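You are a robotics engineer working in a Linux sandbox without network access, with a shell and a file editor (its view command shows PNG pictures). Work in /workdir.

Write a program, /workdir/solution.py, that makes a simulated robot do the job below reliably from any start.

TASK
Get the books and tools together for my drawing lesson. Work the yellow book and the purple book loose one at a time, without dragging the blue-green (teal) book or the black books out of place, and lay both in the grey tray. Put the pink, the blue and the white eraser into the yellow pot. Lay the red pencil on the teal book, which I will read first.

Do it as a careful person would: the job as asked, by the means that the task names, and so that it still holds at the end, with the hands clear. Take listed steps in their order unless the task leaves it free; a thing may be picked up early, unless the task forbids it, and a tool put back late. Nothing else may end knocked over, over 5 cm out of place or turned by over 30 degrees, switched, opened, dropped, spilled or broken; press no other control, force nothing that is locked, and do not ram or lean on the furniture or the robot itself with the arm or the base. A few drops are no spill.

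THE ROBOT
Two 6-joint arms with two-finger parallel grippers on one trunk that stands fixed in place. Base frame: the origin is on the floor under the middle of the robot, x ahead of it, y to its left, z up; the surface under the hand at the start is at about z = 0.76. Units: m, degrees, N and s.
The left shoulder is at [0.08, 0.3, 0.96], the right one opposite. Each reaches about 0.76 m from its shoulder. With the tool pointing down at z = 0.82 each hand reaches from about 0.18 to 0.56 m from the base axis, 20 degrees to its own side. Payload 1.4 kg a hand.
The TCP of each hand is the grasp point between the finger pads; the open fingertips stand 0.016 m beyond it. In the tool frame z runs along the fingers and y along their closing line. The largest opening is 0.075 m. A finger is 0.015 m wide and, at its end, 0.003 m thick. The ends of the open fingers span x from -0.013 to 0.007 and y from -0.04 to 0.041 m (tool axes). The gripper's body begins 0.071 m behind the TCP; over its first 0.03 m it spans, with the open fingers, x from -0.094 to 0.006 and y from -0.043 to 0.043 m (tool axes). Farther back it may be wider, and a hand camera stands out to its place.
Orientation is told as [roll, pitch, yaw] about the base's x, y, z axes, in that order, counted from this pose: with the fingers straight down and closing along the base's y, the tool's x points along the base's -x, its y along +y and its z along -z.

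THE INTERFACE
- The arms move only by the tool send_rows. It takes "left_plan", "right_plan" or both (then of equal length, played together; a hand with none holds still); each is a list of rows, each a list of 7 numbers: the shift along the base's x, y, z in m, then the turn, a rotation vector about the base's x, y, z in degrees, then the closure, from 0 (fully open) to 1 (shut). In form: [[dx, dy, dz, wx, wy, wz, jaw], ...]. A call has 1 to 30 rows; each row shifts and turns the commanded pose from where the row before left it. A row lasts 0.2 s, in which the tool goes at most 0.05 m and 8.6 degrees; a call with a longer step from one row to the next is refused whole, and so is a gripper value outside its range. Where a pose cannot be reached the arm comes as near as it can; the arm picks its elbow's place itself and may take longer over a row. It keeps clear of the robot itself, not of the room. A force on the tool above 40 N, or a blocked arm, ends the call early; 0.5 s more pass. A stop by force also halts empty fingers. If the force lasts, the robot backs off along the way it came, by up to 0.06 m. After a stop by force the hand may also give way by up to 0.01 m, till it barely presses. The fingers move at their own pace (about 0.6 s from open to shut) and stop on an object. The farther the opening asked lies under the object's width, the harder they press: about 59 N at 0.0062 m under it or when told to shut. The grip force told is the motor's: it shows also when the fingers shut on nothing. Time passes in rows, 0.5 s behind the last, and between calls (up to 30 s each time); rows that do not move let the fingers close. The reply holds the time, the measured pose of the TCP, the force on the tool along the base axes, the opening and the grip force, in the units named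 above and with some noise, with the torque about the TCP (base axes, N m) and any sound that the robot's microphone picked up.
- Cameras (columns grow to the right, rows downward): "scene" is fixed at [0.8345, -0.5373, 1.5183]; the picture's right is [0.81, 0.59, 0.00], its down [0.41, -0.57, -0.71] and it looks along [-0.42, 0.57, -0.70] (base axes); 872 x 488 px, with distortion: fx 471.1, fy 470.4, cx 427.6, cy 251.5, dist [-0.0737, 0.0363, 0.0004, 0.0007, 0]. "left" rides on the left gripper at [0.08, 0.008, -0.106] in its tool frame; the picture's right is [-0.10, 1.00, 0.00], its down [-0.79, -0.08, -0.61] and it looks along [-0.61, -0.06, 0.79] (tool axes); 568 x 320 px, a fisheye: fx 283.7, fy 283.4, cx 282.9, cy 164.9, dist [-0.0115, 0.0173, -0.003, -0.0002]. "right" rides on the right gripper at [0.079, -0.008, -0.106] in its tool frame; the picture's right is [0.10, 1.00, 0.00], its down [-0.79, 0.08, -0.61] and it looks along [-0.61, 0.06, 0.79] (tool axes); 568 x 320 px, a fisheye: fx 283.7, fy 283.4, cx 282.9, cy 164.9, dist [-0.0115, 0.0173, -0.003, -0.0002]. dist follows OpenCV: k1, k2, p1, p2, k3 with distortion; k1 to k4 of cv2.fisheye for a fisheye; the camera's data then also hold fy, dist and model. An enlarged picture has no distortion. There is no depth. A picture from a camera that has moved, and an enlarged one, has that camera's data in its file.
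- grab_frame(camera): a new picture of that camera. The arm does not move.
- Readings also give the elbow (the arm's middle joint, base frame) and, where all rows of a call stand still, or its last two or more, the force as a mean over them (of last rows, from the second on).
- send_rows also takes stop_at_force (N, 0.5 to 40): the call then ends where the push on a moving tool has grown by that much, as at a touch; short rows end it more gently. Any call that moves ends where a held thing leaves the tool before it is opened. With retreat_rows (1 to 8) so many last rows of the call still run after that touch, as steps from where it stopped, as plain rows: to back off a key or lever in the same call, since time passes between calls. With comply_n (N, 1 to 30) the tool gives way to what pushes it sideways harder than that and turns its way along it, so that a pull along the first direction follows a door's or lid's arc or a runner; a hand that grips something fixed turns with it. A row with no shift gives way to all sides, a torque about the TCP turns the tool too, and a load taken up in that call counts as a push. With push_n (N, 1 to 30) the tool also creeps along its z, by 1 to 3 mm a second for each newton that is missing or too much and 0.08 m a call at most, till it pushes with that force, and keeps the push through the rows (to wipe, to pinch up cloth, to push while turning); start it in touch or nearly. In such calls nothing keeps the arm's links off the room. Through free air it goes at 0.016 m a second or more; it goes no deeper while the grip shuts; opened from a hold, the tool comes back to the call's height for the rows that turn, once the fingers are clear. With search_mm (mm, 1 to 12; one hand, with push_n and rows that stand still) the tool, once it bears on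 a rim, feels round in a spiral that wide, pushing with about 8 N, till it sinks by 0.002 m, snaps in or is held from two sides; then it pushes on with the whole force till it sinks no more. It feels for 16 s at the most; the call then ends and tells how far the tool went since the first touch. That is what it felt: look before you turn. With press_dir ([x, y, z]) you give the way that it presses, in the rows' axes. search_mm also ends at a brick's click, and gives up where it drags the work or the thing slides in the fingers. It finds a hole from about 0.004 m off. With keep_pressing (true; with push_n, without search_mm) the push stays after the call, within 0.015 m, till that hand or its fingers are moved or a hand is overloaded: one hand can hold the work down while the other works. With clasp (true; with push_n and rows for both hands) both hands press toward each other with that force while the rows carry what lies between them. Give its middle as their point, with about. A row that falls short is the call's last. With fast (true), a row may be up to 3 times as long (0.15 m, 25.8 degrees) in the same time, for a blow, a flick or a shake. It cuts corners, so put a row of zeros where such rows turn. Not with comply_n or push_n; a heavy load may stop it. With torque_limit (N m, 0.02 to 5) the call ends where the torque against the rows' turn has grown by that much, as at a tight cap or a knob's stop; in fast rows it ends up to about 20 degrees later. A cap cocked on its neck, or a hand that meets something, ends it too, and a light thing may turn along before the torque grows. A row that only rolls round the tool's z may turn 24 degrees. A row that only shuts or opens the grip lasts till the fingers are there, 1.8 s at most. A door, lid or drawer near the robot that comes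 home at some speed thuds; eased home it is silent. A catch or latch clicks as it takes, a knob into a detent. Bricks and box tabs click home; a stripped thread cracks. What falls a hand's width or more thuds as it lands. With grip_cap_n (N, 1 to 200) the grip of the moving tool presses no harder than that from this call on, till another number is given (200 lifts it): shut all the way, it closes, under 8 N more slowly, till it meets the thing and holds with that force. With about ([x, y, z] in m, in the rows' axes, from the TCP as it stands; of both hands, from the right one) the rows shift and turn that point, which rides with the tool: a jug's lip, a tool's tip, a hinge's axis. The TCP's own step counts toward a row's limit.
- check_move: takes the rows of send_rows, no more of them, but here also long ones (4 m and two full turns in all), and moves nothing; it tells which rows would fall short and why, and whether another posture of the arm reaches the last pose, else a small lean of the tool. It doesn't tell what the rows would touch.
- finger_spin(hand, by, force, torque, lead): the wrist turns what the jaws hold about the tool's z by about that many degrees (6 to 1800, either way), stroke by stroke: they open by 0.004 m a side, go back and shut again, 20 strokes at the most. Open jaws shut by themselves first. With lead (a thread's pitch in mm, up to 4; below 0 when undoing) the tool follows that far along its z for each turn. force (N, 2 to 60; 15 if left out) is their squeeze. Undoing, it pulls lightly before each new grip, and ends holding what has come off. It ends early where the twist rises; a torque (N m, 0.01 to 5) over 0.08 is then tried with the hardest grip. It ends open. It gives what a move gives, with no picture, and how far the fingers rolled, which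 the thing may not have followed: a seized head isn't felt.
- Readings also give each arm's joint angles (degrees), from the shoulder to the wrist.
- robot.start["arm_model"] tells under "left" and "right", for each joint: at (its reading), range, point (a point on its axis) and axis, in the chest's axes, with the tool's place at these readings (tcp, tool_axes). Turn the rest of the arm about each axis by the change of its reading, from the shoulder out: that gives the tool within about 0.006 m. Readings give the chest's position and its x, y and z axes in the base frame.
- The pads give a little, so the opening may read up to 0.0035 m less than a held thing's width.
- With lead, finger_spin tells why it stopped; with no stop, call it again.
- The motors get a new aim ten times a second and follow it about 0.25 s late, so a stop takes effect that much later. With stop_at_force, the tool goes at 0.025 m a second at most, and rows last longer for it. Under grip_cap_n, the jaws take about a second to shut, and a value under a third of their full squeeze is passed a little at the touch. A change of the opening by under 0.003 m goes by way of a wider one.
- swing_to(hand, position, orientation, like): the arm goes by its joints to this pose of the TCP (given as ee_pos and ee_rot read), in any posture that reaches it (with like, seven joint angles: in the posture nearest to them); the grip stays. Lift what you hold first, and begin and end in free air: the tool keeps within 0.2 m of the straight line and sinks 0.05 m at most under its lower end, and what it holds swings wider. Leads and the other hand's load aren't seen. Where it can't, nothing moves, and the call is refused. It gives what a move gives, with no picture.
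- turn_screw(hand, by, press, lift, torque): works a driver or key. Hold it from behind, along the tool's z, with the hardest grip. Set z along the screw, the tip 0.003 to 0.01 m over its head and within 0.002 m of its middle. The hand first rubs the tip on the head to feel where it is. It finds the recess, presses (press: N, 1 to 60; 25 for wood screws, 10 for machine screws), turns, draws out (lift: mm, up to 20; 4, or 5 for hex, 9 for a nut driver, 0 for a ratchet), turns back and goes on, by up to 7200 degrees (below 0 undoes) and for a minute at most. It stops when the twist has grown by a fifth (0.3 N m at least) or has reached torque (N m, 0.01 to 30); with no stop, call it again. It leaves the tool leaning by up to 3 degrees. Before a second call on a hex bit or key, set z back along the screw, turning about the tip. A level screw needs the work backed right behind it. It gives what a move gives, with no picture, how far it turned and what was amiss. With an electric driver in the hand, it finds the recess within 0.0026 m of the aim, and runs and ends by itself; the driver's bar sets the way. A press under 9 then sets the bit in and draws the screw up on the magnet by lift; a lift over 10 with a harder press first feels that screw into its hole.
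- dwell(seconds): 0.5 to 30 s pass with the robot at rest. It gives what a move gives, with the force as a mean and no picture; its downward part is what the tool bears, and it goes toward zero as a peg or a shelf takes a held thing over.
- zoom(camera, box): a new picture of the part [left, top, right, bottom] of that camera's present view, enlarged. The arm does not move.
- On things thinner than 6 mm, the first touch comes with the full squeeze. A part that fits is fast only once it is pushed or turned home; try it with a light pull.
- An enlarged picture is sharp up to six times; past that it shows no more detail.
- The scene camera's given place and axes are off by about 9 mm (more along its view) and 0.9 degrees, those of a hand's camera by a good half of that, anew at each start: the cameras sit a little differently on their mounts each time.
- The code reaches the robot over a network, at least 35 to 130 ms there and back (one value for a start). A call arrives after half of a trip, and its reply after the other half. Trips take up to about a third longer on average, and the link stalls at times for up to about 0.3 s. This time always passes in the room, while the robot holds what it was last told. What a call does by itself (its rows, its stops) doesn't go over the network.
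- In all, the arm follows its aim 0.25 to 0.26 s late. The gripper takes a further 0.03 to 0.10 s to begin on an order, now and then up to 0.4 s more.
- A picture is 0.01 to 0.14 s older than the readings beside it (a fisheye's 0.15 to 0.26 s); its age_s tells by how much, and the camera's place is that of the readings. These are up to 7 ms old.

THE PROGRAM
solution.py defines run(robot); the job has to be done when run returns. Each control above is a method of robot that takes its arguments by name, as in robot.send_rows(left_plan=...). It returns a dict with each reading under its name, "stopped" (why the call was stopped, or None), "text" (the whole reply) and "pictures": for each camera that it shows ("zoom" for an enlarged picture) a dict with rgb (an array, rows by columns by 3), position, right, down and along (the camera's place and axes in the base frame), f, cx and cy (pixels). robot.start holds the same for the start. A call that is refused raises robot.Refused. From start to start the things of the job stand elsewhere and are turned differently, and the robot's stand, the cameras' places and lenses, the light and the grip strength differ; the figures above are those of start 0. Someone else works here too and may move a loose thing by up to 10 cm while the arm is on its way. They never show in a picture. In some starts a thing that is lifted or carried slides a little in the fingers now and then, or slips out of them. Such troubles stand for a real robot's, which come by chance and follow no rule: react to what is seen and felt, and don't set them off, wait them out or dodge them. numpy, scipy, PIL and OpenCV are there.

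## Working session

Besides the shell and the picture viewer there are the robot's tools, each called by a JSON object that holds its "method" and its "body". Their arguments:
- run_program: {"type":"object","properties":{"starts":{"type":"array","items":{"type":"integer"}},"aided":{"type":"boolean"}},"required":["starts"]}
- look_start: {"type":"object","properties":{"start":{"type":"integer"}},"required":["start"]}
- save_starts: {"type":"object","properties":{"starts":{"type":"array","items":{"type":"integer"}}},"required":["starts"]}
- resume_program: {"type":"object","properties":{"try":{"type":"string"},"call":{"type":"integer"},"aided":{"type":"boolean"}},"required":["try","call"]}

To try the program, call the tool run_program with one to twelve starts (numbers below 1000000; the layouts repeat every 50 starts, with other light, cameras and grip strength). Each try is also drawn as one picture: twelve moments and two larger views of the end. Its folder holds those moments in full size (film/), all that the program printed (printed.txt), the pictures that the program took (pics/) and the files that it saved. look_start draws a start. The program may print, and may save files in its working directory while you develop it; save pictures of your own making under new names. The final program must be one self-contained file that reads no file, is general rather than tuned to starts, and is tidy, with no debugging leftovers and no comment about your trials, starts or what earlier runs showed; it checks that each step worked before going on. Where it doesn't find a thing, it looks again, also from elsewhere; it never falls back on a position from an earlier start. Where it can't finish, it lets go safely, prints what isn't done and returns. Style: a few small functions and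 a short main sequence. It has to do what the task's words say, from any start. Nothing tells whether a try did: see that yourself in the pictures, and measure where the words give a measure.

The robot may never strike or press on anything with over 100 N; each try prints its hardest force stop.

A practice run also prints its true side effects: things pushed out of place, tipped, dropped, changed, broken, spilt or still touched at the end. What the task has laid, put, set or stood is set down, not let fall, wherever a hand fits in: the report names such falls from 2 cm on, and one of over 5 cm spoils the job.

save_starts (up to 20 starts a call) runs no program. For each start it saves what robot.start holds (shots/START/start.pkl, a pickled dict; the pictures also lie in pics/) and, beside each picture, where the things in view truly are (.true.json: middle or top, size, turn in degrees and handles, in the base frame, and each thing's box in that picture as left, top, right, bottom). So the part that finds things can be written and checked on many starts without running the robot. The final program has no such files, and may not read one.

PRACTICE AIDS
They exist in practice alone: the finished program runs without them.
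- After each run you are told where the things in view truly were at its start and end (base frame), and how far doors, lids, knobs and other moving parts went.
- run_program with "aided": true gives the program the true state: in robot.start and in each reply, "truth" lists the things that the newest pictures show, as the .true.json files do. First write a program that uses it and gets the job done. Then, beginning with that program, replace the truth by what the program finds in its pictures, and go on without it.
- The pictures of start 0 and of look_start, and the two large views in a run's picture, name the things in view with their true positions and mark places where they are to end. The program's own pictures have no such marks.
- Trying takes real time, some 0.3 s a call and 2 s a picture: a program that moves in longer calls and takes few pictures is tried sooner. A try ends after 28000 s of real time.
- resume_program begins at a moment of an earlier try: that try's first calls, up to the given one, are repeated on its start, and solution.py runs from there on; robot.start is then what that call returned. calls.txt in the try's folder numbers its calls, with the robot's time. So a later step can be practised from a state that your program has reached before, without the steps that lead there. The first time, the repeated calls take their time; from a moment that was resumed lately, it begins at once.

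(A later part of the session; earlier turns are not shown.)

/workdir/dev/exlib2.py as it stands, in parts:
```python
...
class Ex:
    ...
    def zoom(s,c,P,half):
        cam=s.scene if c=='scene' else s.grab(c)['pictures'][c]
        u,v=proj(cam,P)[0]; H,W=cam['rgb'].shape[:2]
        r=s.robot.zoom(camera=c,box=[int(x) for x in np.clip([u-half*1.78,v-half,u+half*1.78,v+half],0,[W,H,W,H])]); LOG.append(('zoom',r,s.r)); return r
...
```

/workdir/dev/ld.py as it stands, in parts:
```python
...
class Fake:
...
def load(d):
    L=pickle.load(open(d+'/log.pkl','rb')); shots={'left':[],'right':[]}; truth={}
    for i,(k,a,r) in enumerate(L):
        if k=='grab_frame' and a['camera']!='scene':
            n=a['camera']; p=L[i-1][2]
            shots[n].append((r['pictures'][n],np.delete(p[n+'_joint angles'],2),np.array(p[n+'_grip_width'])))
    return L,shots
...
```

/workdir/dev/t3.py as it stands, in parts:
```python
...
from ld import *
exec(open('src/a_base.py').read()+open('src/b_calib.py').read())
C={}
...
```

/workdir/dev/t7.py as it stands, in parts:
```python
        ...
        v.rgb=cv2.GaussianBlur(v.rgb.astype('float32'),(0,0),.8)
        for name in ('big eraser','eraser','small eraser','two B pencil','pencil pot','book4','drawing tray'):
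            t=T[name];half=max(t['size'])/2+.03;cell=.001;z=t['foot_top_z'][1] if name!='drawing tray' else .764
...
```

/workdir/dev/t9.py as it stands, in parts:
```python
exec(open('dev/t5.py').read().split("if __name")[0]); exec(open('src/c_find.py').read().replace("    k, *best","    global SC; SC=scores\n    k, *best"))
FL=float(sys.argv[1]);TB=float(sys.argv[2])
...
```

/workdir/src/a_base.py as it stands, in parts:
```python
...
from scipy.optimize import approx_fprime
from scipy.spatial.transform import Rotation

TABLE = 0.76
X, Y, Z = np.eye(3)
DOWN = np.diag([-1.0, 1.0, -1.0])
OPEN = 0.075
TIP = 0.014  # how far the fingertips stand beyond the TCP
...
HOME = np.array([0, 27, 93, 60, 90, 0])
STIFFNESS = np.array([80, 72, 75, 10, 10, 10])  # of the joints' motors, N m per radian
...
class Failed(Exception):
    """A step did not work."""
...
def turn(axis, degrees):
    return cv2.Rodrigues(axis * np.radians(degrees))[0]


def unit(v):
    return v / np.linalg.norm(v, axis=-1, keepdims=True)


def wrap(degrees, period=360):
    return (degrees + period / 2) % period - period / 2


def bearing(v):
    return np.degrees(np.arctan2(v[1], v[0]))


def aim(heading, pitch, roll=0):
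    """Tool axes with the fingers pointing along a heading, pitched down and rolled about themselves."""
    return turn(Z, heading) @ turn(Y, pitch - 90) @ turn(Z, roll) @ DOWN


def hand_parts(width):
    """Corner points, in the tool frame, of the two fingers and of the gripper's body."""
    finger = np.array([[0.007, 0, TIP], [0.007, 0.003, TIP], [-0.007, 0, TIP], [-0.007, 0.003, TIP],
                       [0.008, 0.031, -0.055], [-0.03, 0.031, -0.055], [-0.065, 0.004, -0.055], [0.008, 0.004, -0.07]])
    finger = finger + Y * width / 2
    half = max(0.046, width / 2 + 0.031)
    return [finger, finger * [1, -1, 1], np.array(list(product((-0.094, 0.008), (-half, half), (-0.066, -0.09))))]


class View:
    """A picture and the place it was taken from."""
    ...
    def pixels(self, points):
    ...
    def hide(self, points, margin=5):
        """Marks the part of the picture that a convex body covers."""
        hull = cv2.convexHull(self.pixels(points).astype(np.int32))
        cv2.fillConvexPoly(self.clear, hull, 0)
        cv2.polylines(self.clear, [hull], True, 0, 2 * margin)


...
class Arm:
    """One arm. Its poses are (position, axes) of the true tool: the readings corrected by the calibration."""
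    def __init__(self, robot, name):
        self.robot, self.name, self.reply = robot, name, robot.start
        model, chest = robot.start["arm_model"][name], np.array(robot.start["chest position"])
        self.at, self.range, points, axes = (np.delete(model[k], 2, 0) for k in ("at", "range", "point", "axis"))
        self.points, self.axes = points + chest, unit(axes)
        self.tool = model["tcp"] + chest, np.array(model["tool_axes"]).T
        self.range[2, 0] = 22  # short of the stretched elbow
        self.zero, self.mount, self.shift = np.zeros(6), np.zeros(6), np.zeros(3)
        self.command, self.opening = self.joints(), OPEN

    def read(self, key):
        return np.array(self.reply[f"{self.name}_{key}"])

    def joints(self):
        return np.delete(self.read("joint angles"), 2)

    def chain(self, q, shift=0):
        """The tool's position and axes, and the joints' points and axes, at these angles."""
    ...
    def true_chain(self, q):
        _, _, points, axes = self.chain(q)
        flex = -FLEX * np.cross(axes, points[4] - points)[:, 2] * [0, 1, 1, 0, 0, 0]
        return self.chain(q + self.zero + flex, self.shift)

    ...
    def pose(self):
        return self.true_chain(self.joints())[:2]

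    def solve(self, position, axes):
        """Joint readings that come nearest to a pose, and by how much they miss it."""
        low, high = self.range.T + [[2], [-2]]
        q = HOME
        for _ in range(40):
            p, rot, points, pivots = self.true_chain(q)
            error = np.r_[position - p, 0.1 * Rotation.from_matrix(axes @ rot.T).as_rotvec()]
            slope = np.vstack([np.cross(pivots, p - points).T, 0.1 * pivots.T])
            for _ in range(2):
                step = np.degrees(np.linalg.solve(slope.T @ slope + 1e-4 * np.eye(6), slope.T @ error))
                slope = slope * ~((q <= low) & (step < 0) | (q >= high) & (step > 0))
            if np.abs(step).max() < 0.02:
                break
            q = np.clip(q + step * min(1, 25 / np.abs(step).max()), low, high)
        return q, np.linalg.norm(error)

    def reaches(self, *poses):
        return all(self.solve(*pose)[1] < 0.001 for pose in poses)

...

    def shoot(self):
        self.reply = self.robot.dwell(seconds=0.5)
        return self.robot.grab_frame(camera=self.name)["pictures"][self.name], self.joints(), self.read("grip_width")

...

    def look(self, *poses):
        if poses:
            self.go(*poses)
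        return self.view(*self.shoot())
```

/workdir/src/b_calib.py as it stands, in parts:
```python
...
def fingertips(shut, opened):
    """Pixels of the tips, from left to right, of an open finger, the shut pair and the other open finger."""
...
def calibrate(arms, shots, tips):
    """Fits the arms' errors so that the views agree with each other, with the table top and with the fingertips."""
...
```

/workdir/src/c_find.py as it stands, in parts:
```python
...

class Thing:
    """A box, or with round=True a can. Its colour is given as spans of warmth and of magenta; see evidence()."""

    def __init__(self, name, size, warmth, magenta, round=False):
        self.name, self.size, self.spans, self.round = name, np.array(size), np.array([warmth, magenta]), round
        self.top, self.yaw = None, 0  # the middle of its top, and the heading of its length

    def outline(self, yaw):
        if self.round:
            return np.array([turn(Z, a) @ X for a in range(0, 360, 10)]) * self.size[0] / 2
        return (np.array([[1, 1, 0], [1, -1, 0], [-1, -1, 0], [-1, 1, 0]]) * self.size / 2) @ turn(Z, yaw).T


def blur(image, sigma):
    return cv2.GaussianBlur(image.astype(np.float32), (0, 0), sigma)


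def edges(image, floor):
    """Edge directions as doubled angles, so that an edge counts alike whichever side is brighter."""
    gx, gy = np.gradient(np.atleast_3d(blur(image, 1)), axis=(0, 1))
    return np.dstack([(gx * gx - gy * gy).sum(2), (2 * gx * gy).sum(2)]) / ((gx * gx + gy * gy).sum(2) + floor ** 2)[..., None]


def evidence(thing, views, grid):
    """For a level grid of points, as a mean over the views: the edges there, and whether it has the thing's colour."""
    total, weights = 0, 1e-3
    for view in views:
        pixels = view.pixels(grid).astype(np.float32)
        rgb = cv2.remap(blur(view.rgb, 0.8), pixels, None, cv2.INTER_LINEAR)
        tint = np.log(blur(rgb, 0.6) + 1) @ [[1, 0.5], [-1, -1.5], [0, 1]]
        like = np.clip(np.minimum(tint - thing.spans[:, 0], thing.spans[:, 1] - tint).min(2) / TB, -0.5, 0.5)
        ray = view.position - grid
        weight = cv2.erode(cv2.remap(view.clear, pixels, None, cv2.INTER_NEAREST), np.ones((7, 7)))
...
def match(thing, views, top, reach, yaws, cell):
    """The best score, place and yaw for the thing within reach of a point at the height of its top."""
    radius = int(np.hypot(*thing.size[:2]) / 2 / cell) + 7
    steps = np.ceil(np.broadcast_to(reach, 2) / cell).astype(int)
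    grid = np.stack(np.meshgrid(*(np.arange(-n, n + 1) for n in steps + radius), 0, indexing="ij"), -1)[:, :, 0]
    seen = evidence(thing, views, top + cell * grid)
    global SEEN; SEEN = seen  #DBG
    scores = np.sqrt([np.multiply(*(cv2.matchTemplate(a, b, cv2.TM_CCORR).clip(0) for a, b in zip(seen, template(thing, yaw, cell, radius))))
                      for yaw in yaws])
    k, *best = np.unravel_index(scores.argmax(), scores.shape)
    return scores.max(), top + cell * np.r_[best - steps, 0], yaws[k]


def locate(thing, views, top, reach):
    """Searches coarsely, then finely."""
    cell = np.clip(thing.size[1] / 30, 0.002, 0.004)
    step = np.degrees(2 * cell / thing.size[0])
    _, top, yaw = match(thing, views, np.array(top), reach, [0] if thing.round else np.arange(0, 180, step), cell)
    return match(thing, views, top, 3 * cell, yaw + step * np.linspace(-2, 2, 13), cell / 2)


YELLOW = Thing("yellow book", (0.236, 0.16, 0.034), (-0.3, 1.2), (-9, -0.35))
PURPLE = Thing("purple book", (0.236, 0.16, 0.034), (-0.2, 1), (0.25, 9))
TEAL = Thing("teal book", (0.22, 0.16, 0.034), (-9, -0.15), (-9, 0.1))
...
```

```bash
cd /workdir && cat > dev/lay.py <<'E'
import json,pickle,numpy as np
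def layout(s):
    d=pickle.load(open(f'shots/{s}/start.pkl','rb')); th={}
    for c in ['scene','left','right']:
        for t in json.load(open(f'shots/{s}/pics/000_{c}.true.json'))['things']:
            if t['name']=='book' and t['centre'][2]<0.9: continue
            th[t['name']]=t
    return d,th
E
cat > dev/t10.py <<'E'
import sys; sys.path.insert(0,'dev')
from ld import *; from lay import *
exec(open('src/a_base.py').read())
def edge_pose(E,n,pitch,d,skew):
    F=turn(Z,n)@turn(Y,pitch);R=F@aim(skew,0,-90);return E+d*F[:,0]-TIP*R[:,2],R
d,th=layout(0);l,r=Arm(Fake(d),'left'),Arm(Fake(d),'right')
print('left pinch: min pitch for skew 30,20,0,-20 | turn case | right take spine: skews ok; short end')
for cx,cy,k in product((.52,.57,.62),(.172,.222,.272),(0,1)):
    C=np.array([cx+.02*k,cy,.913-.034*k]);o='%.2f %.2f'%tuple(C[:2])
    for tw,sh,off in((0,.03,0),(-55,.015,-.05)):
        o+=' |'
        for skew in(30,20,10,0,-20):
            ok=[p for p in range(6,32,2) if l.reaches(edge_pose(C+[-.08,off,0],0,p,-.005,skew),*[edge_pose(C+turn(Z,tw*f)@[-.08,off,0]-sh*f*X,tw*f,p,.016,skew) for f in(0,.5,1)])]
            o+=' %2s'%(ok[0] if ok else '-')
    o+=' | '+str([s for s in range(0,40,5) if r.reaches(edge_pose(C+[-.11,0,0],0,8,.04,s))][:1])
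    for tw in(-50,-60,-70): o+=' | '+str([s for s in range(-20,40,10) if r.reaches(edge_pose(C+turn(Z,tw)@[0,-.118,0]-.015*X,90+tw,8,.04,s))][:1])
    print(o)
print('lay')
for s in range(40):
    d,th=layout(s);t=th['drawing tray'];n=wrap(t['yaw'],90);span=.16 if abs(wrap(t['yaw'],180))<45 else .236
    S=np.r_[t['centre'][:2],.764]-(span/2-.025)*turn(Z,n)@X;o='%d %s %d'%(s,t['centre'][:2],t['yaw'])
    for sk in(0,10,20,30):
        P=[edge_pose(S+.2*Z,n,10,.038,sk),edge_pose(S+.11*Z,n,33,.038,sk),edge_pose(S+.04*Z+.03*X,n,55,0,sk)]
        Q=[r.solve(*p) for p in P];o+=' | '+' '.join('%2.0f'%(e*1000) for q,e in Q)+' j6 %4.0f'%Q[2][0][5]
    if t['yaw']!=0 or s<12: print(o)
E
python dev/t10.py
```

```text
left pinch: min pitch for skew 30,20,0,-20 | turn case | right take spine: skews ok; short end
0.52 0.17 |  6  6  6  8 12 | 14 12 10 10  - | [0] | [-20] | [-20] | [-20]
0.54 0.17 |  6  6  6 10 16 | 20 16 14 14  - | [0] | [-20] | [-20] | [-20]
0.52 0.22 |  6  6  8 10 12 | 16 12 12  -  - | [0] | [-20] | [-20] | [-20]
0.54 0.22 |  6  6 10 14 16 | 20 16 16  -  - | [0] | [-20] | [-20] | [-20]
0.52 0.27 |  6  8 10 12 12 | 14 14  -  -  - | [0] | [-20] | [-20] | [-20]
0.54 0.27 |  6 10 14 16 16 | 18 18  -  -  - | [0] | [-20] | [-20] | [-20]
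0.57 0.17 |  6  6  6  6  8 | 12 10  8  8  - | [0] | [-20] | [-20] | [-20]
0.59 0.17 |  6  6  6  8 12 | 14 12 10 10  - | [0] | [-20] | [-20] | [-20]
0.57 0.22 |  6  6  6  8 10 | 12  8 10  8  - | [0] | [-20] | [-20] | [-20]
0.59 0.22 |  6  6  8 10 12 | 16 12 12 12  - | [0] | [-20] | [-20] | [-20]
0.57 0.27 |  6  6  8  8 10 | 10 10 10  -  - | [0] | [-20] | [-20] | [-20]
0.59 0.27 |  6  6 10 12 14 | 14 14 12  -  - | [0] | [-20] | [-20] | [-20]
0.62 0.17 |  6  6  6  6  6 |  6  6  6  6  - | [0] | [-20] | [-20] | [-20]
0.64 0.17 |  6  6  6  6  8 | 10  8  6  6  - | [0] | [-20] | [-20] | [-20]
0.62 0.22 |  6  6  6  6  6 |  8  6  6  6  - | [0] | [-20] | [-20] | [-20]
0.64 0.22 |  6  6  6  6  8 | 10  8  8  8  - | [0] | [-20] | [-20] | [-20]
0.62 0.27 |  6  6  6  6  6 |  6  6  6  6  - | [5] | [-20] | [-20] | [-20]
0.64 0.27 |  6  6  6  8  8 | 10  8  8  8  - | [10] | [-20] | [-20] | [-20]
lay
0 [0.62, -0.05] 0 |  0  0  0 j6  111 |  0  0  0 j6  108 |  0  0  0 j6  105 |  0  0  0 j6  103
1 [0.67, -0.1] 0 |  0  0  0 j6  105 |  0  0  0 j6  102 |  0  0  0 j6   99 |  0  0  0 j6   97
2 [0.724, -0.122] -86 |  0  0  0 j6   98 |  0  0  0 j6   95 |  0  0  0 j6   92 |  0  0  0 j6   90
3 [0.62, -0.1] 0 |  0  0  0 j6  107 |  0  0  0 j6  103 |  0  0  0 j6  100 |  0  0  0 j6   98
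4 [0.65, -0.175] 179 |  0  0  0 j6   99 |  0  0  0 j6   96 |  0  0  0 j6   93 |  0  0  0 j6   91
5 [0.62, -0.1] 0 |  0  0  0 j6  107 |  0  0  0 j6  103 |  0  0  0 j6  100 |  0  0  0 j6   98
6 [0.62, -0.1] 0 |  0  0  0 j6  107 |  0  0  0 j6  103 |  0  0  0 j6  100 |  0  0  0 j6   98
7 [0.613, -0.14] -87 |  0  0  0 j6  100 |  0  0  0 j6   96 |  0  0  0 j6   93 |  0  0  0 j6   90
8 [0.714, -0.07] -87 |  0  0  0 j6  104 |  0  0  0 j6  101 |  0  0  0 j6   98 |  0  0  0 j6   96
9 [0.62, -0.05] 0 |  0  0  0 j6  111 |  0  0  0 j6  108 |  0  0  0 j6  105 |  0  0  0 j6  103
10 [0.62, -0.05] 0 |  0  0  0 j6  111 |  0  0  0 j6  108 |  0  0  0 j6  105 |  0  0  0 j6  103
11 [0.67, -0.05] 0 |  0  0  0 j6  109 |  0  0  0 j6  106 |  0  0  0 j6  104 |  0  0  0 j6  102
14 [0.615, -0.095] 2 |  0  0  0 j6  105 |  0  0  0 j6  101 |  0  0  0 j6   99 |  0  0  0 j6   96
21 [0.67, -0.009] -92 |  0  0  2 j6  116 |  0  0  0 j6  113 |  0  0  0 j6  110 |  0  0  0 j6  109
22 [0.677, -0.044] 92 |  0  0  0 j6  109 |  0  0  0 j6  105 |  0  0  0 j6  103 |  0  0  0 j6  101
28 [0.545, -0.076] -179 |  0  0  0 j6  111 |  0  0  0 j6  107 |  0  0  0 j6  104 |  0  0  0 j6  101
29 [0.597, -0.145] 6 |  0  0  0 j6   96 |  0  0  0 j6   92 |  0  0  0 j6   89 |  0  0  0 j6   86
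34 [0.631, -0.011] -86 |  0  0  0 j6  111 |  0  0  0 j6  108 |  0  0  0 j6  105 |  0  0  0 j6  103
36 [0.668, -0.035] -85 |  0  0  0 j6  106 |  0  0  0 j6  103 |  0  0  0 j6  100 |  0  0  0 j6   98
39 [0.674, -0.129] 84 |  0  0  0 j6  110 |  0  0  0 j6  107 |  0  0  0 j6  104 |  0  0  0 j6  102
```

```bash
cd /workdir && cat > dev/t11.py <<'E'
exec(open('dev/t10.py').read().split("print('left")[0])
for cx,cy,k in product((.52,.57,.62),(.172,.272),(0,1)):
    C=np.array([cx+.02*k,cy,.913-.034*k]);o='%.2f %.2f'%tuple(C[:2])
    for tw,sh,off in((-45,(-.01,-.05,0),-.03),(-50,(-.015,-.03,0),-.04),(-35,(-.01,-.06,0),0),(-30,(-.01,-.06,0),0)):
        o+=' | '+str([s for s in range(10,60,5) if r.reaches(edge_pose(C+[-.08,off,0],0,8,-.02,s),*[edge_pose(C+turn(Z,tw*f)@[-.08,off,0]+f*np.array(sh),tw*f,8,.016,s) for f in(0,.5,1)])][:1])
        ok=[s for s in range(-20,40,5) if r.reaches(*[edge_pose(C+turn(Z,tw)@[0,-.118,0]+sh,90+tw,8,dd,s) for dd in(-.03,.04)])]
        o+=str(ok[:1]+ok[-1:])
    print(o)
E
python dev/t11.py
```

```text
0.52 0.17 | [35][-20, 35] | [45][-20, 35] | [25][-20, 35] | [20][-20, 35]
0.54 0.17 | [35][-20, 35] | [40][-20, 35] | [25][-20, 35] | [20][-20, 35]
0.52 0.27 | [40][-20, 35] | [45][-20, 35] | [30][-20, 35] | [25][-20, 35]
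0.54 0.27 | [40][-20, 35] | [45][-20, 35] | [30][-20, 35] | [25][-20, 35]
0.57 0.17 | [35][-20, 35] | [40][-20, 35] | [25][-20, 35] | [20][-20, 35]
0.59 0.17 | [30][-20, 35] | [40][-20, 35] | [20][-20, 35] | [15][-20, 35]
0.57 0.27 | [35][-20, 35] | [45][-20, 35] | [25][-20, 35] | [20][-20, 35]
0.59 0.27 | [35][-20, 35] | [45][-20, 35] | [30][-20, 35] | [20][-20, 35]
0.62 0.17 | [30][-20, 35] | [35][-20, 35] | [20][-20, 35] | [15][-20, 35]
0.64 0.17 | [30][-20, 35] | [35][-20, 35] | [15][-20, 35] | [10][-20, 30]
0.62 0.27 | [40][-20, 35] | [50][-20, 35] | [35][-20, 30] | [25][-20, 25]
0.64 0.27 | [45][-20, 35] | [55][-20, 35] | [40][-20, 25] | [30][-20, 20]
```

```bash
cd /workdir
cat > dev/build.sh <<'E'
#!/bin/sh
# build.sh [final | extra files...]
cd /workdir
if [ "$1" = final ]; then cat src/*.py | grep -v '#DBG' > solution.py; else cat src/*.py "$@" dev/hook.py > solution.py; fi
python -c "import ast;ast.parse(open('solution.py').read())" && wc -l solution.py
E
chmod +x dev/build.sh
python - <<'E'
s=open('src/a_base.py').read()
a=s.index("    def solve(");b=s.index("    def shoot(")
s=s[:a]+'''    def solve(self, pose):
        """Joint readings that come nearest to a pose, and by how much they miss it."""
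        q, (low, high) = HOME, self.range.T
        for _ in range(40):
            p, rot, points, pivots = self.true_chain(q)
            error = np.r_[pose.position - p, 0.1 * cv2.Rodrigues(pose.axes @ rot.T)[0][:, 0]]
            slope = np.vstack([np.cross(pivots, p - points).T, 0.1 * pivots.T])
            for _ in range(2):
                step = np.degrees(np.linalg.solve(slope.T @ slope + 1e-4 * np.eye(6), slope.T @ error))
                slope = slope * ~((q <= low) & (step < 0) | (q >= high) & (step > 0))
            if np.abs(step).max() < 0.02:
                break
            q = np.clip(q + step * min(1, 25 / np.abs(step).max()), low, high)
        return q, np.linalg.norm(error)

    def reaches(self, *poses):
        return all(self.solve(pose)[1] < 0.001 for pose in poses)

    def brace(self, pose):
        """The joint command under which the soft arm sags into the pose with its load."""
        q = self.solve(pose)[0]
        _, _, points, pivots = self.true_chain(q)
        torque = pose.weight * np.cross(pivots, pose.position + pose.lever - points)[:, 2]
        return np.clip(q + np.degrees(torque / STIFFNESS), *self.range.T)

    def play(self, path, openings, **options):
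        """Sends one row for each set of joint angles."""
        poses = [self.chain(q) for q in [self.command, *path]]
        rows = [np.r_[b[0] - a[0], rotation(a[1], b[1]), 1 - w / OPEN].tolist() for a, b, w in zip(poses, poses[1:], openings)]
        self.reply = self.robot.send_rows(**{f"{self.name}_plan": rows}, **options)
        self.command, self.opening = path[-1], openings[-1]
        if self.reply["stopped"] or "out of reach" in self.reply["text"]:
            self.command = self.joints()
            raise Failed(f"the {self.name} arm was stopped: {self.reply['stopped'] or 'out of reach'}")

    def ramp(self, start, end, step):
        """Joint angles from start to end, with the tool's steps no longer than given."""
        for n in range(1, 200):
            path = np.linspace(start, end, n + 1)
            poses = [self.chain(q) for q in path]
            if all(np.linalg.norm(b[0] - a[0]) < step and np.linalg.norm(rotation(a[1], b[1])) < 8 for a, b in zip(poses, poses[1:])):
                return list(path[1:])

    def go(self, *poses, step=0.04, **options):
        """Moves through these poses, each as nearly as the arm can take it."""
        path, openings = [self.command], [self.opening]
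        for pose in poses:
            ramp = self.ramp(path[-1], self.brace(pose), step)
            path += ramp
            openings += list(np.linspace(openings[-1], openings[-1] if pose.opening is None else pose.opening, len(ramp) + 1)[1:])
        for i in range(1, len(path), 30):
            self.play(path[i:i + 30], openings[i:i + 30], **options)

    def settle(self, pose, step=0.015):
        """Goes to a pose and takes out what friction leaves between the tool and it."""
        error = aim_off = np.zeros(3)
        for _ in range(4):
            aim_off = aim_off + 0.8 * error
            self.go(pose.moved(aim_off), step=step)
            error = pose.position - self.pose().position
            print("      settle", (error * 1000).round(1))  #DBG
            if not 0.002 < np.linalg.norm(error) < 0.025:
                break

    def grip(self, opening, force=200):
        """Sets the fingers and tells the opening they come to."""
        self.play([self.command] * 2, [opening] * 2, grip_cap_n=force)
        return self.read("grip_width")

    def travel(self, pose):
        """Goes to a pose over the top of everything on the desk."""
        self.go(self.pose().high(), pose.high(), pose)

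'''+s[b:]
s=s.replace('''    def look(self, *poses):
        if poses:
            self.go(*poses)
''','''    def look(self):
''')
s=s.replace("return self.true_chain(self.joints())[:2]","return Pose(*self.true_chain(self.joints())[:2])")
s=s.replace("self.range[2, 0] = 22  # short of the stretched elbow","self.range += [2, -2]\n        self.range[2, 0] = 24  # short of the stretched elbow")
s=s.replace("from scipy.spatial.transform import Rotation\n","")
s=s.replace('''def unit(v):''','''def rotation(start, end):
    """The rotation vector, in degrees, from one set of axes to another."""
    return np.degrees(cv2.Rodrigues(end @ start.T)[0][:, 0])


def unit(v):''').replace("0.1 * cv2.Rodrigues(pose.axes @ rot.T)[0][:, 0]","0.1 * np.radians(rotation(rot, pose.axes))")
s=s.replace('''def hand_parts(width):''','''class Pose(namedtuple("Pose", "position axes opening weight lever", defaults=(None, 0, 0))):
    """A place for the tool, with the opening to take there and a weight that hangs at a lever from it."""

    def moved(self, shift):
        return self._replace(position=self.position + shift)

    def high(self):
        return self.moved(Z * max(0, CLEAR - self.position[2]))


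def hand_parts(width):''').replace("X, Y, Z =","CLEAR = 0.98  # a height at which the tool clears everything on the desk\nX, Y, Z =")
open('src/a_base.py','w').write(s)

s=open('src/c_find.py').read()
s=s.replace("/ TB,","/ 0.15,").replace(", FL)",", 0.05)")
a=s.index("class Thing");b=s.index("def blur")
s=s[:a]+'''class Thing:
    """A box or a can. Its colour is given as spans of warmth and of magenta; a match under least is not it."""

    def __init__(self, name, size, warmth, magenta, least, can=False):
        self.name, self.size, self.spans, self.least, self.can = name, np.array(size), np.array([warmth, magenta]), least, can
        self.top, self.yaw = None, 0  # the middle of its top, and the heading of its length

    def outline(self, yaw):
        if self.can:
            return np.array([along(a) for a in range(0, 360, 10)]) * self.size[0] / 2
        return (np.array([[1, 1, 0], [1, -1, 0], [-1, -1, 0], [-1, 1, 0]]) * self.size / 2) @ turn(Z, yaw).T

    def distance(self, points):
        """How far the nearest of these points is from the thing, or from whatever bears it."""
        local = (np.atleast_2d(points) - self.top) @ turn(Z, self.yaw)
        beside = np.hypot(*local.T[:2]) - self.size[0] / 2 if self.can else (np.abs(local) - self.size / 2)[:, :2].max(1)
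        return np.maximum(beside, local[:, 2]).min()


YELLOW = Thing("yellow book", (0.236, 0.16, 0.034), (-0.3, 1.2), (-9, -0.35), 0.4)
PURPLE = Thing("purple book", (0.236, 0.16, 0.034), (-0.2, 1.2), (0.25, 9), 0.4)
TEAL = Thing("teal book", (0.22, 0.16, 0.034), (-9, -0.1), (-9, 0.1), 0.4)
TRAY = Thing("tray", (0.345, 0.255, 0.065), (0, 0.85), (-0.1, 0.25), 0.3)
POT = Thing("pot", (0.082, 0.082, 0.1), (-0.2, 1.6), (-9, -0.3), 0.3, can=True)
PINK = Thing("pink eraser", (0.06, 0.023, 0.013), (0.25, 1.4), (0.2, 0.55), 0.45)
BLUE = Thing("blue eraser", (0.032, 0.018, 0.011), (-0.6, 0.45), (0.07, 0.35), 0.5)
WHITE = Thing("white eraser", (0.042, 0.02, 0.012), (-0.1, 0.6), (-0.2, 0.1), 0.5)
PENCIL = Thing("red pencil", (0.122, 0.008, 0.007), (0.35, 9), (0.18, 9), 0.33)
THINGS = YELLOW, PURPLE, TEAL, TRAY, POT, PINK, BLUE, WHITE, PENCIL


'''+s[b:s.index("def locate")]+'''def locate(thing, views, top, reach):
    """Searches for the thing, coarsely and then finely. Where it is found, its place is noted."""
    cell = np.clip(thing.size[1] / 30, 0.002, 0.004)
    step = np.degrees(2 * cell / thing.size[0])
    score, top, yaw = match(thing, views, np.array(top), reach, [0] if thing.can else np.arange(0, 180, step), cell)
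    if score > thing.least:
        _, thing.top, thing.yaw = match(thing, views, top, 3 * cell, yaw + step * np.linspace(-2, 2, 13), cell / 2)
    seen(thing, score, top)  #DBG
    return score > thing.least
'''
s=s.replace("    global SEEN; SEEN = seen  #DBG\n","")
open('src/c_find.py','w').write(s)
s=open('src/a_base.py').read()
s=s.replace("def bearing(v):",'''def along(heading):
    return turn(Z, heading) @ X


def bearing(v):''')
open('src/a_base.py','w').write(s)
E
cat > src/d_look.py <<'E'


# ---------------------------------------------------------------- looking

SURVEY = {  # position, heading, pitch and roll of the tool
    "left": [((0.25, 0.2, 0.99), 0, 89, 0), ((0.33, 0.08, 1.0), -5, 87, 0), ((0.42, 0.05, 1.05), -30, 70, 0),
             ((0.42, 0.22, 1.13), 0, 62, 0), ((0.45, 0.25, 1.08), 20, 40, -90), ((0.48, 0.44, 1.02), 0, 65, -50),
             ((0.45, 0.35, 1.03), -10, 60, 50), ((0.42, 0.3, 1.08), 0, 42, 0)],
    "right": [((0.25, -0.3, 0.99), 0, 89, 0), ((0.36, -0.32, 1.0), 0, 89, 0), ((0.48, -0.28, 1.0), 15, 75, 50),
              ((0.42, -0.1, 1.03), 5, 77, 0), ((0.48, -0.12, 1.02), 15, 70, -45), ((0.56, -0.08, 0.99), 25, 45, -90),
              ((0.42, 0.12, 1.03), 35, 18, -90), ((0.44, 0.16, 1.06), 35, 33, -90), ((0.46, -0.15, 1.08), 5, 42, 0)]}


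def park(arm):
    side = np.sign(arm.points[0, 1])
    arm.travel(Pose(np.array([0.2, 0.52 * side, 0.99]), aim(55 * side, 85)))


def survey(arm):
    """Takes pictures all over the arm's side of the desk. The last one has the fingers against the wall."""
    shots = []
    for position, *angles in SURVEY[arm.name]:
        arm.travel(Pose(np.array(position), aim(*angles), 0))
        shots.append(arm.shoot())
    return shots


def get_bearings(arms):
    """Calibrates the arms and notes where the things are."""
    shots, tips = [], {}
    for arm in arms:
        start = arm.pose()
        arm.go(start.moved(0.03 * (Z - X)), start.moved((0.3 - start.position[0]) * X).high())
        shots += [(arm, shot) for shot in survey(arm)]
        arm.grip(OPEN)
        tips[arm] = shots[-1][1], fingertips(arm.view(*shots[-1][1]), arm.look())
        park(arm)
    calibrate(arms, shots, tips)
    for a in arms: print(a.name, a.zero.round(1), (a.mount[:3] * 1000).round(1), (a.shift * 1000).round(1)); note(cal=(a.name, a.zero, a.mount, a.shift))  #DBG
    views = [arm.view(*shot) for arm, shot in shots]
    for thing in THINGS:
        thing.top = None
        if thing not in (PURPLE, TEAL) and search_desk(thing, views):
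            for view in views:
                view.hide(thing.top + thing.outline(thing.yaw), 2)


def search_desk(thing, views):
    """Looks for the thing all over the desk; for a book, at every height of a pile."""
    if thing.size[1] < 0.1:
        return locate(thing, views, (0.4, -0.1, TABLE + thing.size[2]), (0.22, 0.45))
    heights = TABLE + thing.size[2] * np.arange(1, 2 if thing is TRAY else 7)
    matches = [match(thing, views, np.array([0.58, 0.05, z]), (0.25, 0.35), np.arange(0, 180, 3), 0.006) for z in heights]
    return locate(thing, views, max(matches, key=lambda m: m[0])[1], 0.02)


def viewpoint(arm, thing, roll):
    """A pose, as steep as the arm can take, from which the hand camera sees the thing clear of the fingers."""
    distance = 0.28 + 0.4 * thing.size[1]
    target = np.array([0.08, 0, -0.106]) + distance * np.array([-0.36, 0, 0.93])
    for pitch in range(90, 20, -6):
        axes = aim(bearing(thing.top - arm.points[0]) - roll / 4, pitch, roll)
        pose = Pose(thing.top - axes @ target, axes, 0).high()
        if arm.reaches(pose):
            break
    return pose


def find(arm, thing):
    """Finds the thing anew: first round where it was last, from up to three sides, then all over the desk."""
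    views = []
    for roll in (0, -60, 50) if thing.top is not None else ():
        arm.travel(viewpoint(arm, thing, roll))
        views.append(arm.look())
        if len(views) > (thing.size[1] > 0.1) and locate(thing, views, thing.top, 0.12):
            return
    if not search_desk(thing, views + [arm.view(*shot) for shot in survey(arm)]):
        raise Failed(f"the {thing.name} is not to be seen")
E
cat > src/e_books.py <<'E'


# ---------------------------------------------------------------- books

BOOK_WEIGHT = 9
THICKNESS = 0.034
PINCH, GRASP = 0.016, 0.038  # how deep the fingers go over an edge


class Edge(namedtuple("Edge", "middle heading span skew")):
    """A book's edge: its middle, the heading and the distance to the opposite edge, and the hand's skew to that heading."""

    def hold(self, depth, pitch, slope=0, opening=None, share=0):
        """The hand at this edge, with the book raised by it to a slope and a share of its weight in the hand."""
        frame = turn(Z, self.heading) @ turn(Y, pitch)
        axes = frame @ aim(self.skew, 0, -90)
        inward = depth * frame[:, 0] - TIP * axes[:, 2]
        edge = self.middle + Z * self.span * np.sin(np.radians(slope))
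        return Pose(edge + inward, axes, opening, share * BOOK_WEIGHT, (share == 1) * self.span / 2 * frame[:, 0] - inward)


def edge_of(book, side, skew):
    """The book's long (side 1) or short (side 0) edge that faces the right arm."""
    heading = wrap(book.yaw + 90 * side - 30, 180) + 30
    return Edge(book.top - Z * THICKNESS / 2 - along(heading) * book.size[side] / 2, heading, book.size[side], skew)


def take_edge(arm, edge, depth, pitch):
    arm.travel(edge.hold(-0.04, pitch, opening=0.062))
    arm.settle(edge.hold(-0.012, pitch))
    arm.settle(edge.hold(depth, pitch), step=0.008)
    snap("at edge")  #DBG
    if not 0.029 < arm.grip(0) < 0.042:
        raise Failed("the fingers did not close on the book")
    snap("gripped")  #DBG


def slide_book(arm, edge, goal, depth):
    """Lifts the book a little by an edge, moves that edge to the goal and lets go."""
    take_edge(arm, edge, depth, 8)
    arm.go(edge.hold(depth, 8, 4, share=0.45), step=0.01)
    snap("lifted")  #DBG
    arm.settle(goal.hold(depth, 8, 4, share=0.45), step=0.008)
    snap("slid")  #DBG
    arm.go(goal.hold(depth, 8), step=0.01)
    arm.grip(0.062)
    arm.go(goal.hold(-0.04, 8), step=0.015)
    snap("let go")  #DBG


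def work_loose(left, right, book, below):
    """Draws the book out over the pile, and turns it if the tray needs that. Tells the edge to carry it by."""
    spine = edge_of(book, 1, 20)
    slide_book(right, spine, spine._replace(middle=spine.middle - 0.03 * along(spine.heading)), PINCH)
    find(left, book)
    park(left)
    if abs(wrap(TRAY.yaw, 180)) > 45:
        return edge_of(book, 1, 20)
    spine = edge_of(book, 1, 30)
    slide_book(right, spine, spine._replace(middle=spine.middle + [0.01, -0.02, 0], heading=spine.heading - 30), 0.033)
    find(left, book)
    park(left)
    return edge_of(book, 0, 5)


def lay_in_tray(arm, edge, floor):
    """Carries the book over, rests its far edge in the tray and lets it down along the lower finger."""
    take_edge(arm, edge, GRASP, 12)
    arm.go(edge.hold(GRASP, 12, 12, share=0.45), step=0.012)
    snap("tilted")  #DBG
    heading = wrap(TRAY.yaw, 90)
    bed = edge._replace(middle=np.r_[TRAY.top[:2], floor] - (edge.span / 2 - 0.025) * along(heading), heading=heading)
    slope = np.degrees(np.arcsin(0.095 / edge.span))

    def lowered(depth, pitch, height, share, shut=False):
        slope = np.degrees(np.arcsin(height / edge.span))
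        gape = np.radians(pitch - slope)
        opening = min(OPEN, (THICKNESS + GRASP * np.sin(gape)) / np.cos(gape))
        pose = bed.hold(depth, pitch, slope, 0 if shut else opening, share)
        return pose.moved(pose.axes[:, 1] * np.sign(pose.axes[2, 1]) * opening / 2)

    over = bed.hold(GRASP, 20, share=1)
    carry = [edge.hold(GRASP, 12, 12, share=1).moved(0.035 * Z), over.moved(Z * (edge.middle[2] + 0.05 - floor)),
             lowered(GRASP, slope, 0.095, 1, True), lowered(GRASP, slope, 0.095, 0.5, True)]
    arm.go(*carry, step=0.045)
    snap("down")  #DBG
    for stage in (GRASP, 42, 0.08, 0.5), (GRASP, 48, 0.065, 0.5), (GRASP, 52, 0.045, 0.5), (0.015, 55, 0.026, 0.4), (0, 57, 0.016, 0.2), (-0.02, 57, 0.016, 0):
        arm.go(lowered(*stage), step=0.006)
        snap("lower %s" % (lowered(*stage).position - arm.pose().position))  #DBG
    arm.go(lowered(-0.02, 57, 0.1, 0), step=0.02)
    snap("out")  #DBG


def book_to_tray(left, right, book, below, floor):
    find(left, book)
    park(left)
    below.top = book.top - Z * THICKNESS
    edge = work_loose(left, right, book, below)
    lay_in_tray(right, edge, floor)
    book.top = np.r_[TRAY.top[:2], floor + THICKNESS]
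    find(right, book)
E
cat > src/g_main.py <<'E'


def run(robot):
    left, right = arms = Arm(robot, "left"), Arm(robot, "right")
    get_bearings(arms)
    book_to_tray(left, right, YELLOW, PURPLE, TABLE + 0.004)
    book_to_tray(left, right, PURPLE, TEAL, TABLE + 0.038)
E
cat > dev/hook.py <<'E'


# ======================= dev logging =======================
import pickle as _pk, traceback as _tb, time as _tm
np.set_printoptions(precision=3, suppress=True, linewidth=200)
LOG = []; TRUTH = {}; SHOWN = {}; SNAPS = []
SNAP = globals().get('SNAP', 0)
_NM = {'tray': 'drawing tray', 'pot': 'pencil pot', 'pink eraser': 'big eraser', 'blue eraser': 'small eraser', 'white eraser': 'eraser', 'red pencil': 'two B pencil'}
def _truth(r):
    T = r.get('truth', []); books = [t for t in T if t['name'] == 'book' and t['size'][2] > .23]
    for t in T:
        for k, v in _NM.items():
            if t['name'] == v: TRUTH[k] = t
        if t['name'] == 'book' and t['size'][2] < .225 and t['centre'][2] > .83: TRUTH['teal book'] = t
    if len(books) == 2 and 'yellow book' not in TRUTH: TRUTH['purple book'], TRUTH['yellow book'] = sorted(books, key=lambda t: t['centre'][2])
    elif len(books) == 2:
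        d = lambda t, k: np.linalg.norm(np.subtract(t['centre'], TRUTH[k]['centre']))
        if min(d(books[0], 'yellow book'), d(books[1], 'purple book')) > min(d(books[1], 'yellow book'), d(books[0], 'purple book')): books.reverse()
        TRUTH['yellow book'], TRUTH['purple book'] = books
class _Proxy:
    def __init__(s, r): s._r = r; s.start = r.start; s.Refused = r.Refused; LOG.append(('start', {}, r.start)); s.n = 0; s.last = r.start; _truth(r.start); SHOWN.update(TRUTH); s.hand = 'right'
    def __getattr__(s, k):
        def f(**a):
            r = getattr(s._r, k)(**a); LOG.append((k, a, r)); s.n += 1; _truth(r)
            if 'left_ee_pos' in r: s.last = r
            if k == 'send_rows': s.hand = 'left' if 'left_plan' in a else 'right'; s.rows = len(a[s.hand + '_plan'])
            odd = [l[:200] for l in r['text'].split('\n') if not l.startswith(('left_', 'right_', 'chest', 't:', 'stops so', 'taken', 'zoom', 'grip')) and 'allow' not in l and 'times; it has' not in l]
            if odd and k != 'zoom': print('  !', s.n, k, odd)
            return r
        return f
def note(**a): LOG.append(('note', a, {}))
def seen(thing, score, top):
    t = TRUTH.get(thing.name); ok = score > thing.least; p = thing.top if ok else top
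    note(seen=(thing.name, score, p, thing.yaw))
    print('   [%d] %s %s %.2f' % (PROXY.n, 'seen' if ok else 'NOT SEEN', thing.name, score), p, round(thing.yaw, 1), '' if t is None else 'err %s' % ((p - np.r_[t['centre'][:2], t['foot_top_z'][1]]) * 1000).round())
def snap(label):
    r = PROXY.last; h = PROXY.hand; o = '   [%d] %s rows %d w %.4f f %s' % (PROXY.n, label, PROXY.rows, r[h + '_grip_width'], r[h + '_contact_force'])
    if SNAP:
        v = View(PROXY.start['pictures']['scene']); p = np.array(r[h + '_ee_pos']); u = v.pixels(p); k = int(SNAP * 470 / np.linalg.norm(p - v.position))
        x, y = int(np.clip(u[0], k, 871 - k)), int(np.clip(u[1], k * .75, 487 - k * .75))
        im = PROXY.zoom(camera='scene', box=[x - k, y - int(k * .75), x + k, y + int(k * .75)])['pictures']['zoom']['rgb']
        im = cv2.resize((255 * (im[..., ::-1] / 255.) ** .6).astype('uint8'), (360, 270), interpolation=cv2.INTER_AREA); cv2.putText(im, '%d %s' % (PROXY.n, label[:12]), (3, 14), 0, .5, (0, 255, 0), 1); SNAPS.append(im)
    for k, t in TRUTH.items():
        if k in SHOWN and np.abs(np.subtract(t['centre'], SHOWN[k]['centre'])).max() > .0015: o += ' | %s %s %s' % (k, t['centre'], t['foot_top_z']); SHOWN[k] = t
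        SHOWN.setdefault(k, t)
    print(o)
_run = run
def run(robot):
    global PROXY
    PROXY = _Proxy(robot)
    try: _run(PROXY)
    finally:
        _pk.dump(LOG, open('log.pkl', 'wb')); print('cpu', round(_tm.process_time()))
        for n in range(0, len(SNAPS), 20):
            ims = SNAPS[n:n + 20]; ims += [ims[0] * 0] * (-len(ims) % 5); cv2.imwrite('snaps%d.png' % (n // 20), np.vstack([np.hstack(ims[i:i + 5]) for i in range(0, len(ims), 5)]))
E
echo "SNAP=0.2" > dev/snap.py; dev/build.sh dev/snap.py
```

```text
650 solution.py
```

{"method": "run_program", "body": {"starts": [5], "aided": true}}

```text
start 5: the program ran to its end; ended at 263 s after 196 calls; force stops 0; side effects: none; picture: runs/013_start5/film.png
truly, at the start (base frame, m): book middle [0.57, 0.222, 0.913], turned 5.0 degrees; drawing tray middle [0.62, -0.1, 0.792], turned 0.0 degrees; book middle [0.59, 0.222, 0.879], turned 5.0 degrees; big eraser middle [0.401, 0.081, 0.766], turned -119.0 degrees; pencil pot middle [0.42, -0.198, 0.81], turned -105.0 degrees; eraser middle [0.4, -0.285, 0.766], turned 59.0 degrees; small eraser middle [0.31, -0.244, 0.765], turned -22.0 degrees; two B pencil middle [0.32, -0.045, 0.764], turned 72.0 degrees; book middle [0.61, 0.23, 0.845], turned 5.0 degrees; book middle [0.63, 0.226, 0.811], turned 5.0 degrees; book middle [0.63, 0.23, 0.777], turned 5.0 degrees; hard pencil middle [0.65, -0.35, 0.764], turned -8.0 degrees; soft pencil middle [0.645, -0.385, 0.764], turned 3.0 degrees; shavings drawer middle [0.716, -0.515, 0.781], slid to 0.0 (shut 0.0, open 0.05); sharpener crank middle [0.72, -0.584, 0.819], turned to 0.0 degrees (shut 0.0, open 360.0)
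truly, at the end (base frame, m): book middle [0.651, -0.096, 0.781], turned -159.0 degrees; drawing tray middle [0.62, -0.1, 0.792], turned 0.0 degrees; book middle [0.641, -0.096, 0.815], turned -141.0 degrees; big eraser middle [0.401, 0.081, 0.766], turned -119.0 degrees; pencil pot middle [0.42, -0.198, 0.81], turned -105.0 degrees; eraser middle [0.4, -0.285, 0.766], turned 59.0 degrees; small eraser middle [0.31, -0.244, 0.765], turned -22.0 degrees; two B pencil middle [0.32, -0.045, 0.764], turned 72.0 degrees; book middle [0.61, 0.23, 0.845], turned 5.0 degrees; hard pencil middle [0.65, -0.35, 0.764], turned -8.0 degrees; soft pencil middle [0.645, -0.385, 0.764], turned 3.0 degrees; book middle [0.63, 0.226, 0.811], turned 7.0 degrees; colour pencil middle [0.85, -0.25, 0.764], turned -2.0 degrees; colour pencil middle [0.84, -0.285, 0.764], turned 1.0 degrees
truly, parts that move: shavings drawer slides from 0 (shut) to 50 (open) mm: 0 at the start, 0 to 0 on the way, 0 at the end; sharpener crank turns from 0 (shut) to 360 (open) degrees: 0 at the start, 0 to 0 on the way, 0 at the end; eraser drawer slides from 0 (shut) to 320 (open) mm: 0 at the start, 0 to 0 on the way, 0 at the end; instrument drawer slides from 0 (shut) to 320 (open) mm: 0 at the start, 0 to 0 on the way, 0 at the end; lamp head turns from -25 (shut) to 20 (open) degrees: 0 at the start, 0 to 0 on the way, 0 at the end; lamp switch turns from -10 (shut) to 10 (open) degrees: 10 at the start, 10 to 10 on the way, 10 at the end; pencil drawer slides from 0 (shut) to 320 (open) mm: 0 at the start, 0 to 0 on the way, 0 at the end
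ok [0.651, -0.096, 0.781] [0.764, 0.798]
   [117] lower [ 0.    -0.001  0.006] rows 4 w 0.0739 f [6.2, -0.7, -2.5]
   [119] out rows 4 w 0.0480 f [-2.4, -0.6, -2.8]
   [126] seen yellow book 0.70 [ 0.64  -0.096  0.798] 90.0 err [-11.   0.   0.]
   [132] seen purple book 0.76 [0.59  0.22  0.896] 90.0 err [ 0. -2.  0.]
      settle [ 1.8 -0.2 -7.5]
      settle [ 0.7 -0.3  2.1]
      settle [ 0.6 -0.4  1. ]
      settle [ 2.4 -0.1 -6.7]
      settle [ 0.2  0.5 -0.3]
   [139] at edge rows 1 w 0.0624 f [-5.9, -6.9, 4.0]
   [141] gripped rows 2 w 0.0355 f [-3.8, -4.0, 1.1]
   [143] lifted rows 8 w 0.0349 f [3.0, 3.7, -8.8] | purple book [0.591, 0.222, 0.882] [0.862, 0.902]
      settle [-7.5  3.9 -0.2]
      settle [-3.3  2.6 -0.2]
      settle [-1.7  1.9 -0.3]
      settle [ 0.2  0.9 -0.5]
   [148] slid rows 1 w 0.0346 f [4.0, 1.6, -4.7] | purple book [0.564, 0.217, 0.883] [0.862, 0.904]
   [152] let go rows 4 w 0.0618 f [3.9, 5.5, -3.0] | purple book [0.562, 0.216, 0.879] [0.862, 0.896]
   [159] seen purple book 0.75 [0.562 0.214 0.896] 90.0 err [-0. -2.  0.]
      settle [ 1.5 -0.  -5.8]
      settle [0.9 0.7 2.1]
      settle [0.3 1.2 2.6]
      settle [-0.7 -0.4 -0.2]
      settle [ 1.4  0.3 -7.8]
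      settle [1.7 0.7 2.5]
      settle [1.3 0.5 2.3]
      settle [ 0.4 -0.1  1.4]
   [169] at edge rows 1 w 0.0614 f [-5.1, -5.9, 1.8]
   [171] gripped rows 2 w 0.0349 f [-2.6, -1.9, 1.8] | purple book [0.567, 0.218, 0.885] [0.862, 0.909]
   [173] tilted rows 8 w 0.0346 f [5.2, 6.4, -7.8] | purple book [0.565, 0.215, 0.89] [0.862, 0.919]
   [175] down rows 16 w 0.0339 f [-3.4, -0.5, -3.6] | purple book [0.632, -0.098, 0.859] [0.798, 0.919]
   [177] lower [-0.001 -0.003 -0.017] rows 3 w 0.0432 f [-6.5, -2.0, -1.7] | purple book [0.638, -0.096, 0.859] [0.798, 0.919]
   [179] lower [-0.001 -0.002 -0.014] rows 3 w 0.0541 f [-7.6, -1.9, -2.2] | purple book [0.644, -0.095, 0.85] [0.798, 0.903]
   [181] lower [ 0.005 -0.005 -0.007] rows 4 w 0.0698 f [-9.0, -0.6, -1.3] | purple book [0.644, -0.093, 0.836] [0.798, 0.875]
   [183] lower [ 0.003 -0.003 -0.001] rows 3 w 0.0739 f [-5.9, 0.0, -2.0] | purple book [0.641, -0.094, 0.829] [0.798, 0.86]
   [185] lower [ 0.003 -0.001  0.004] rows 4 w 0.0739 f [4.1, 0.6, -1.6] | purple book [0.641, -0.096, 0.815] [0.798, 0.832]
   [187] lower [-0.001  0.     0.005] rows 4 w 0.0739 f [6.2, 1.6, -1.9]
   [189] out rows 4 w 0.0480 f [-1.4, -0.6, -4.7]
   [196] seen purple book 0.73 [ 0.642 -0.098  0.832] 91.9 err [ 1. -2.  0.]
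cpu 23
```

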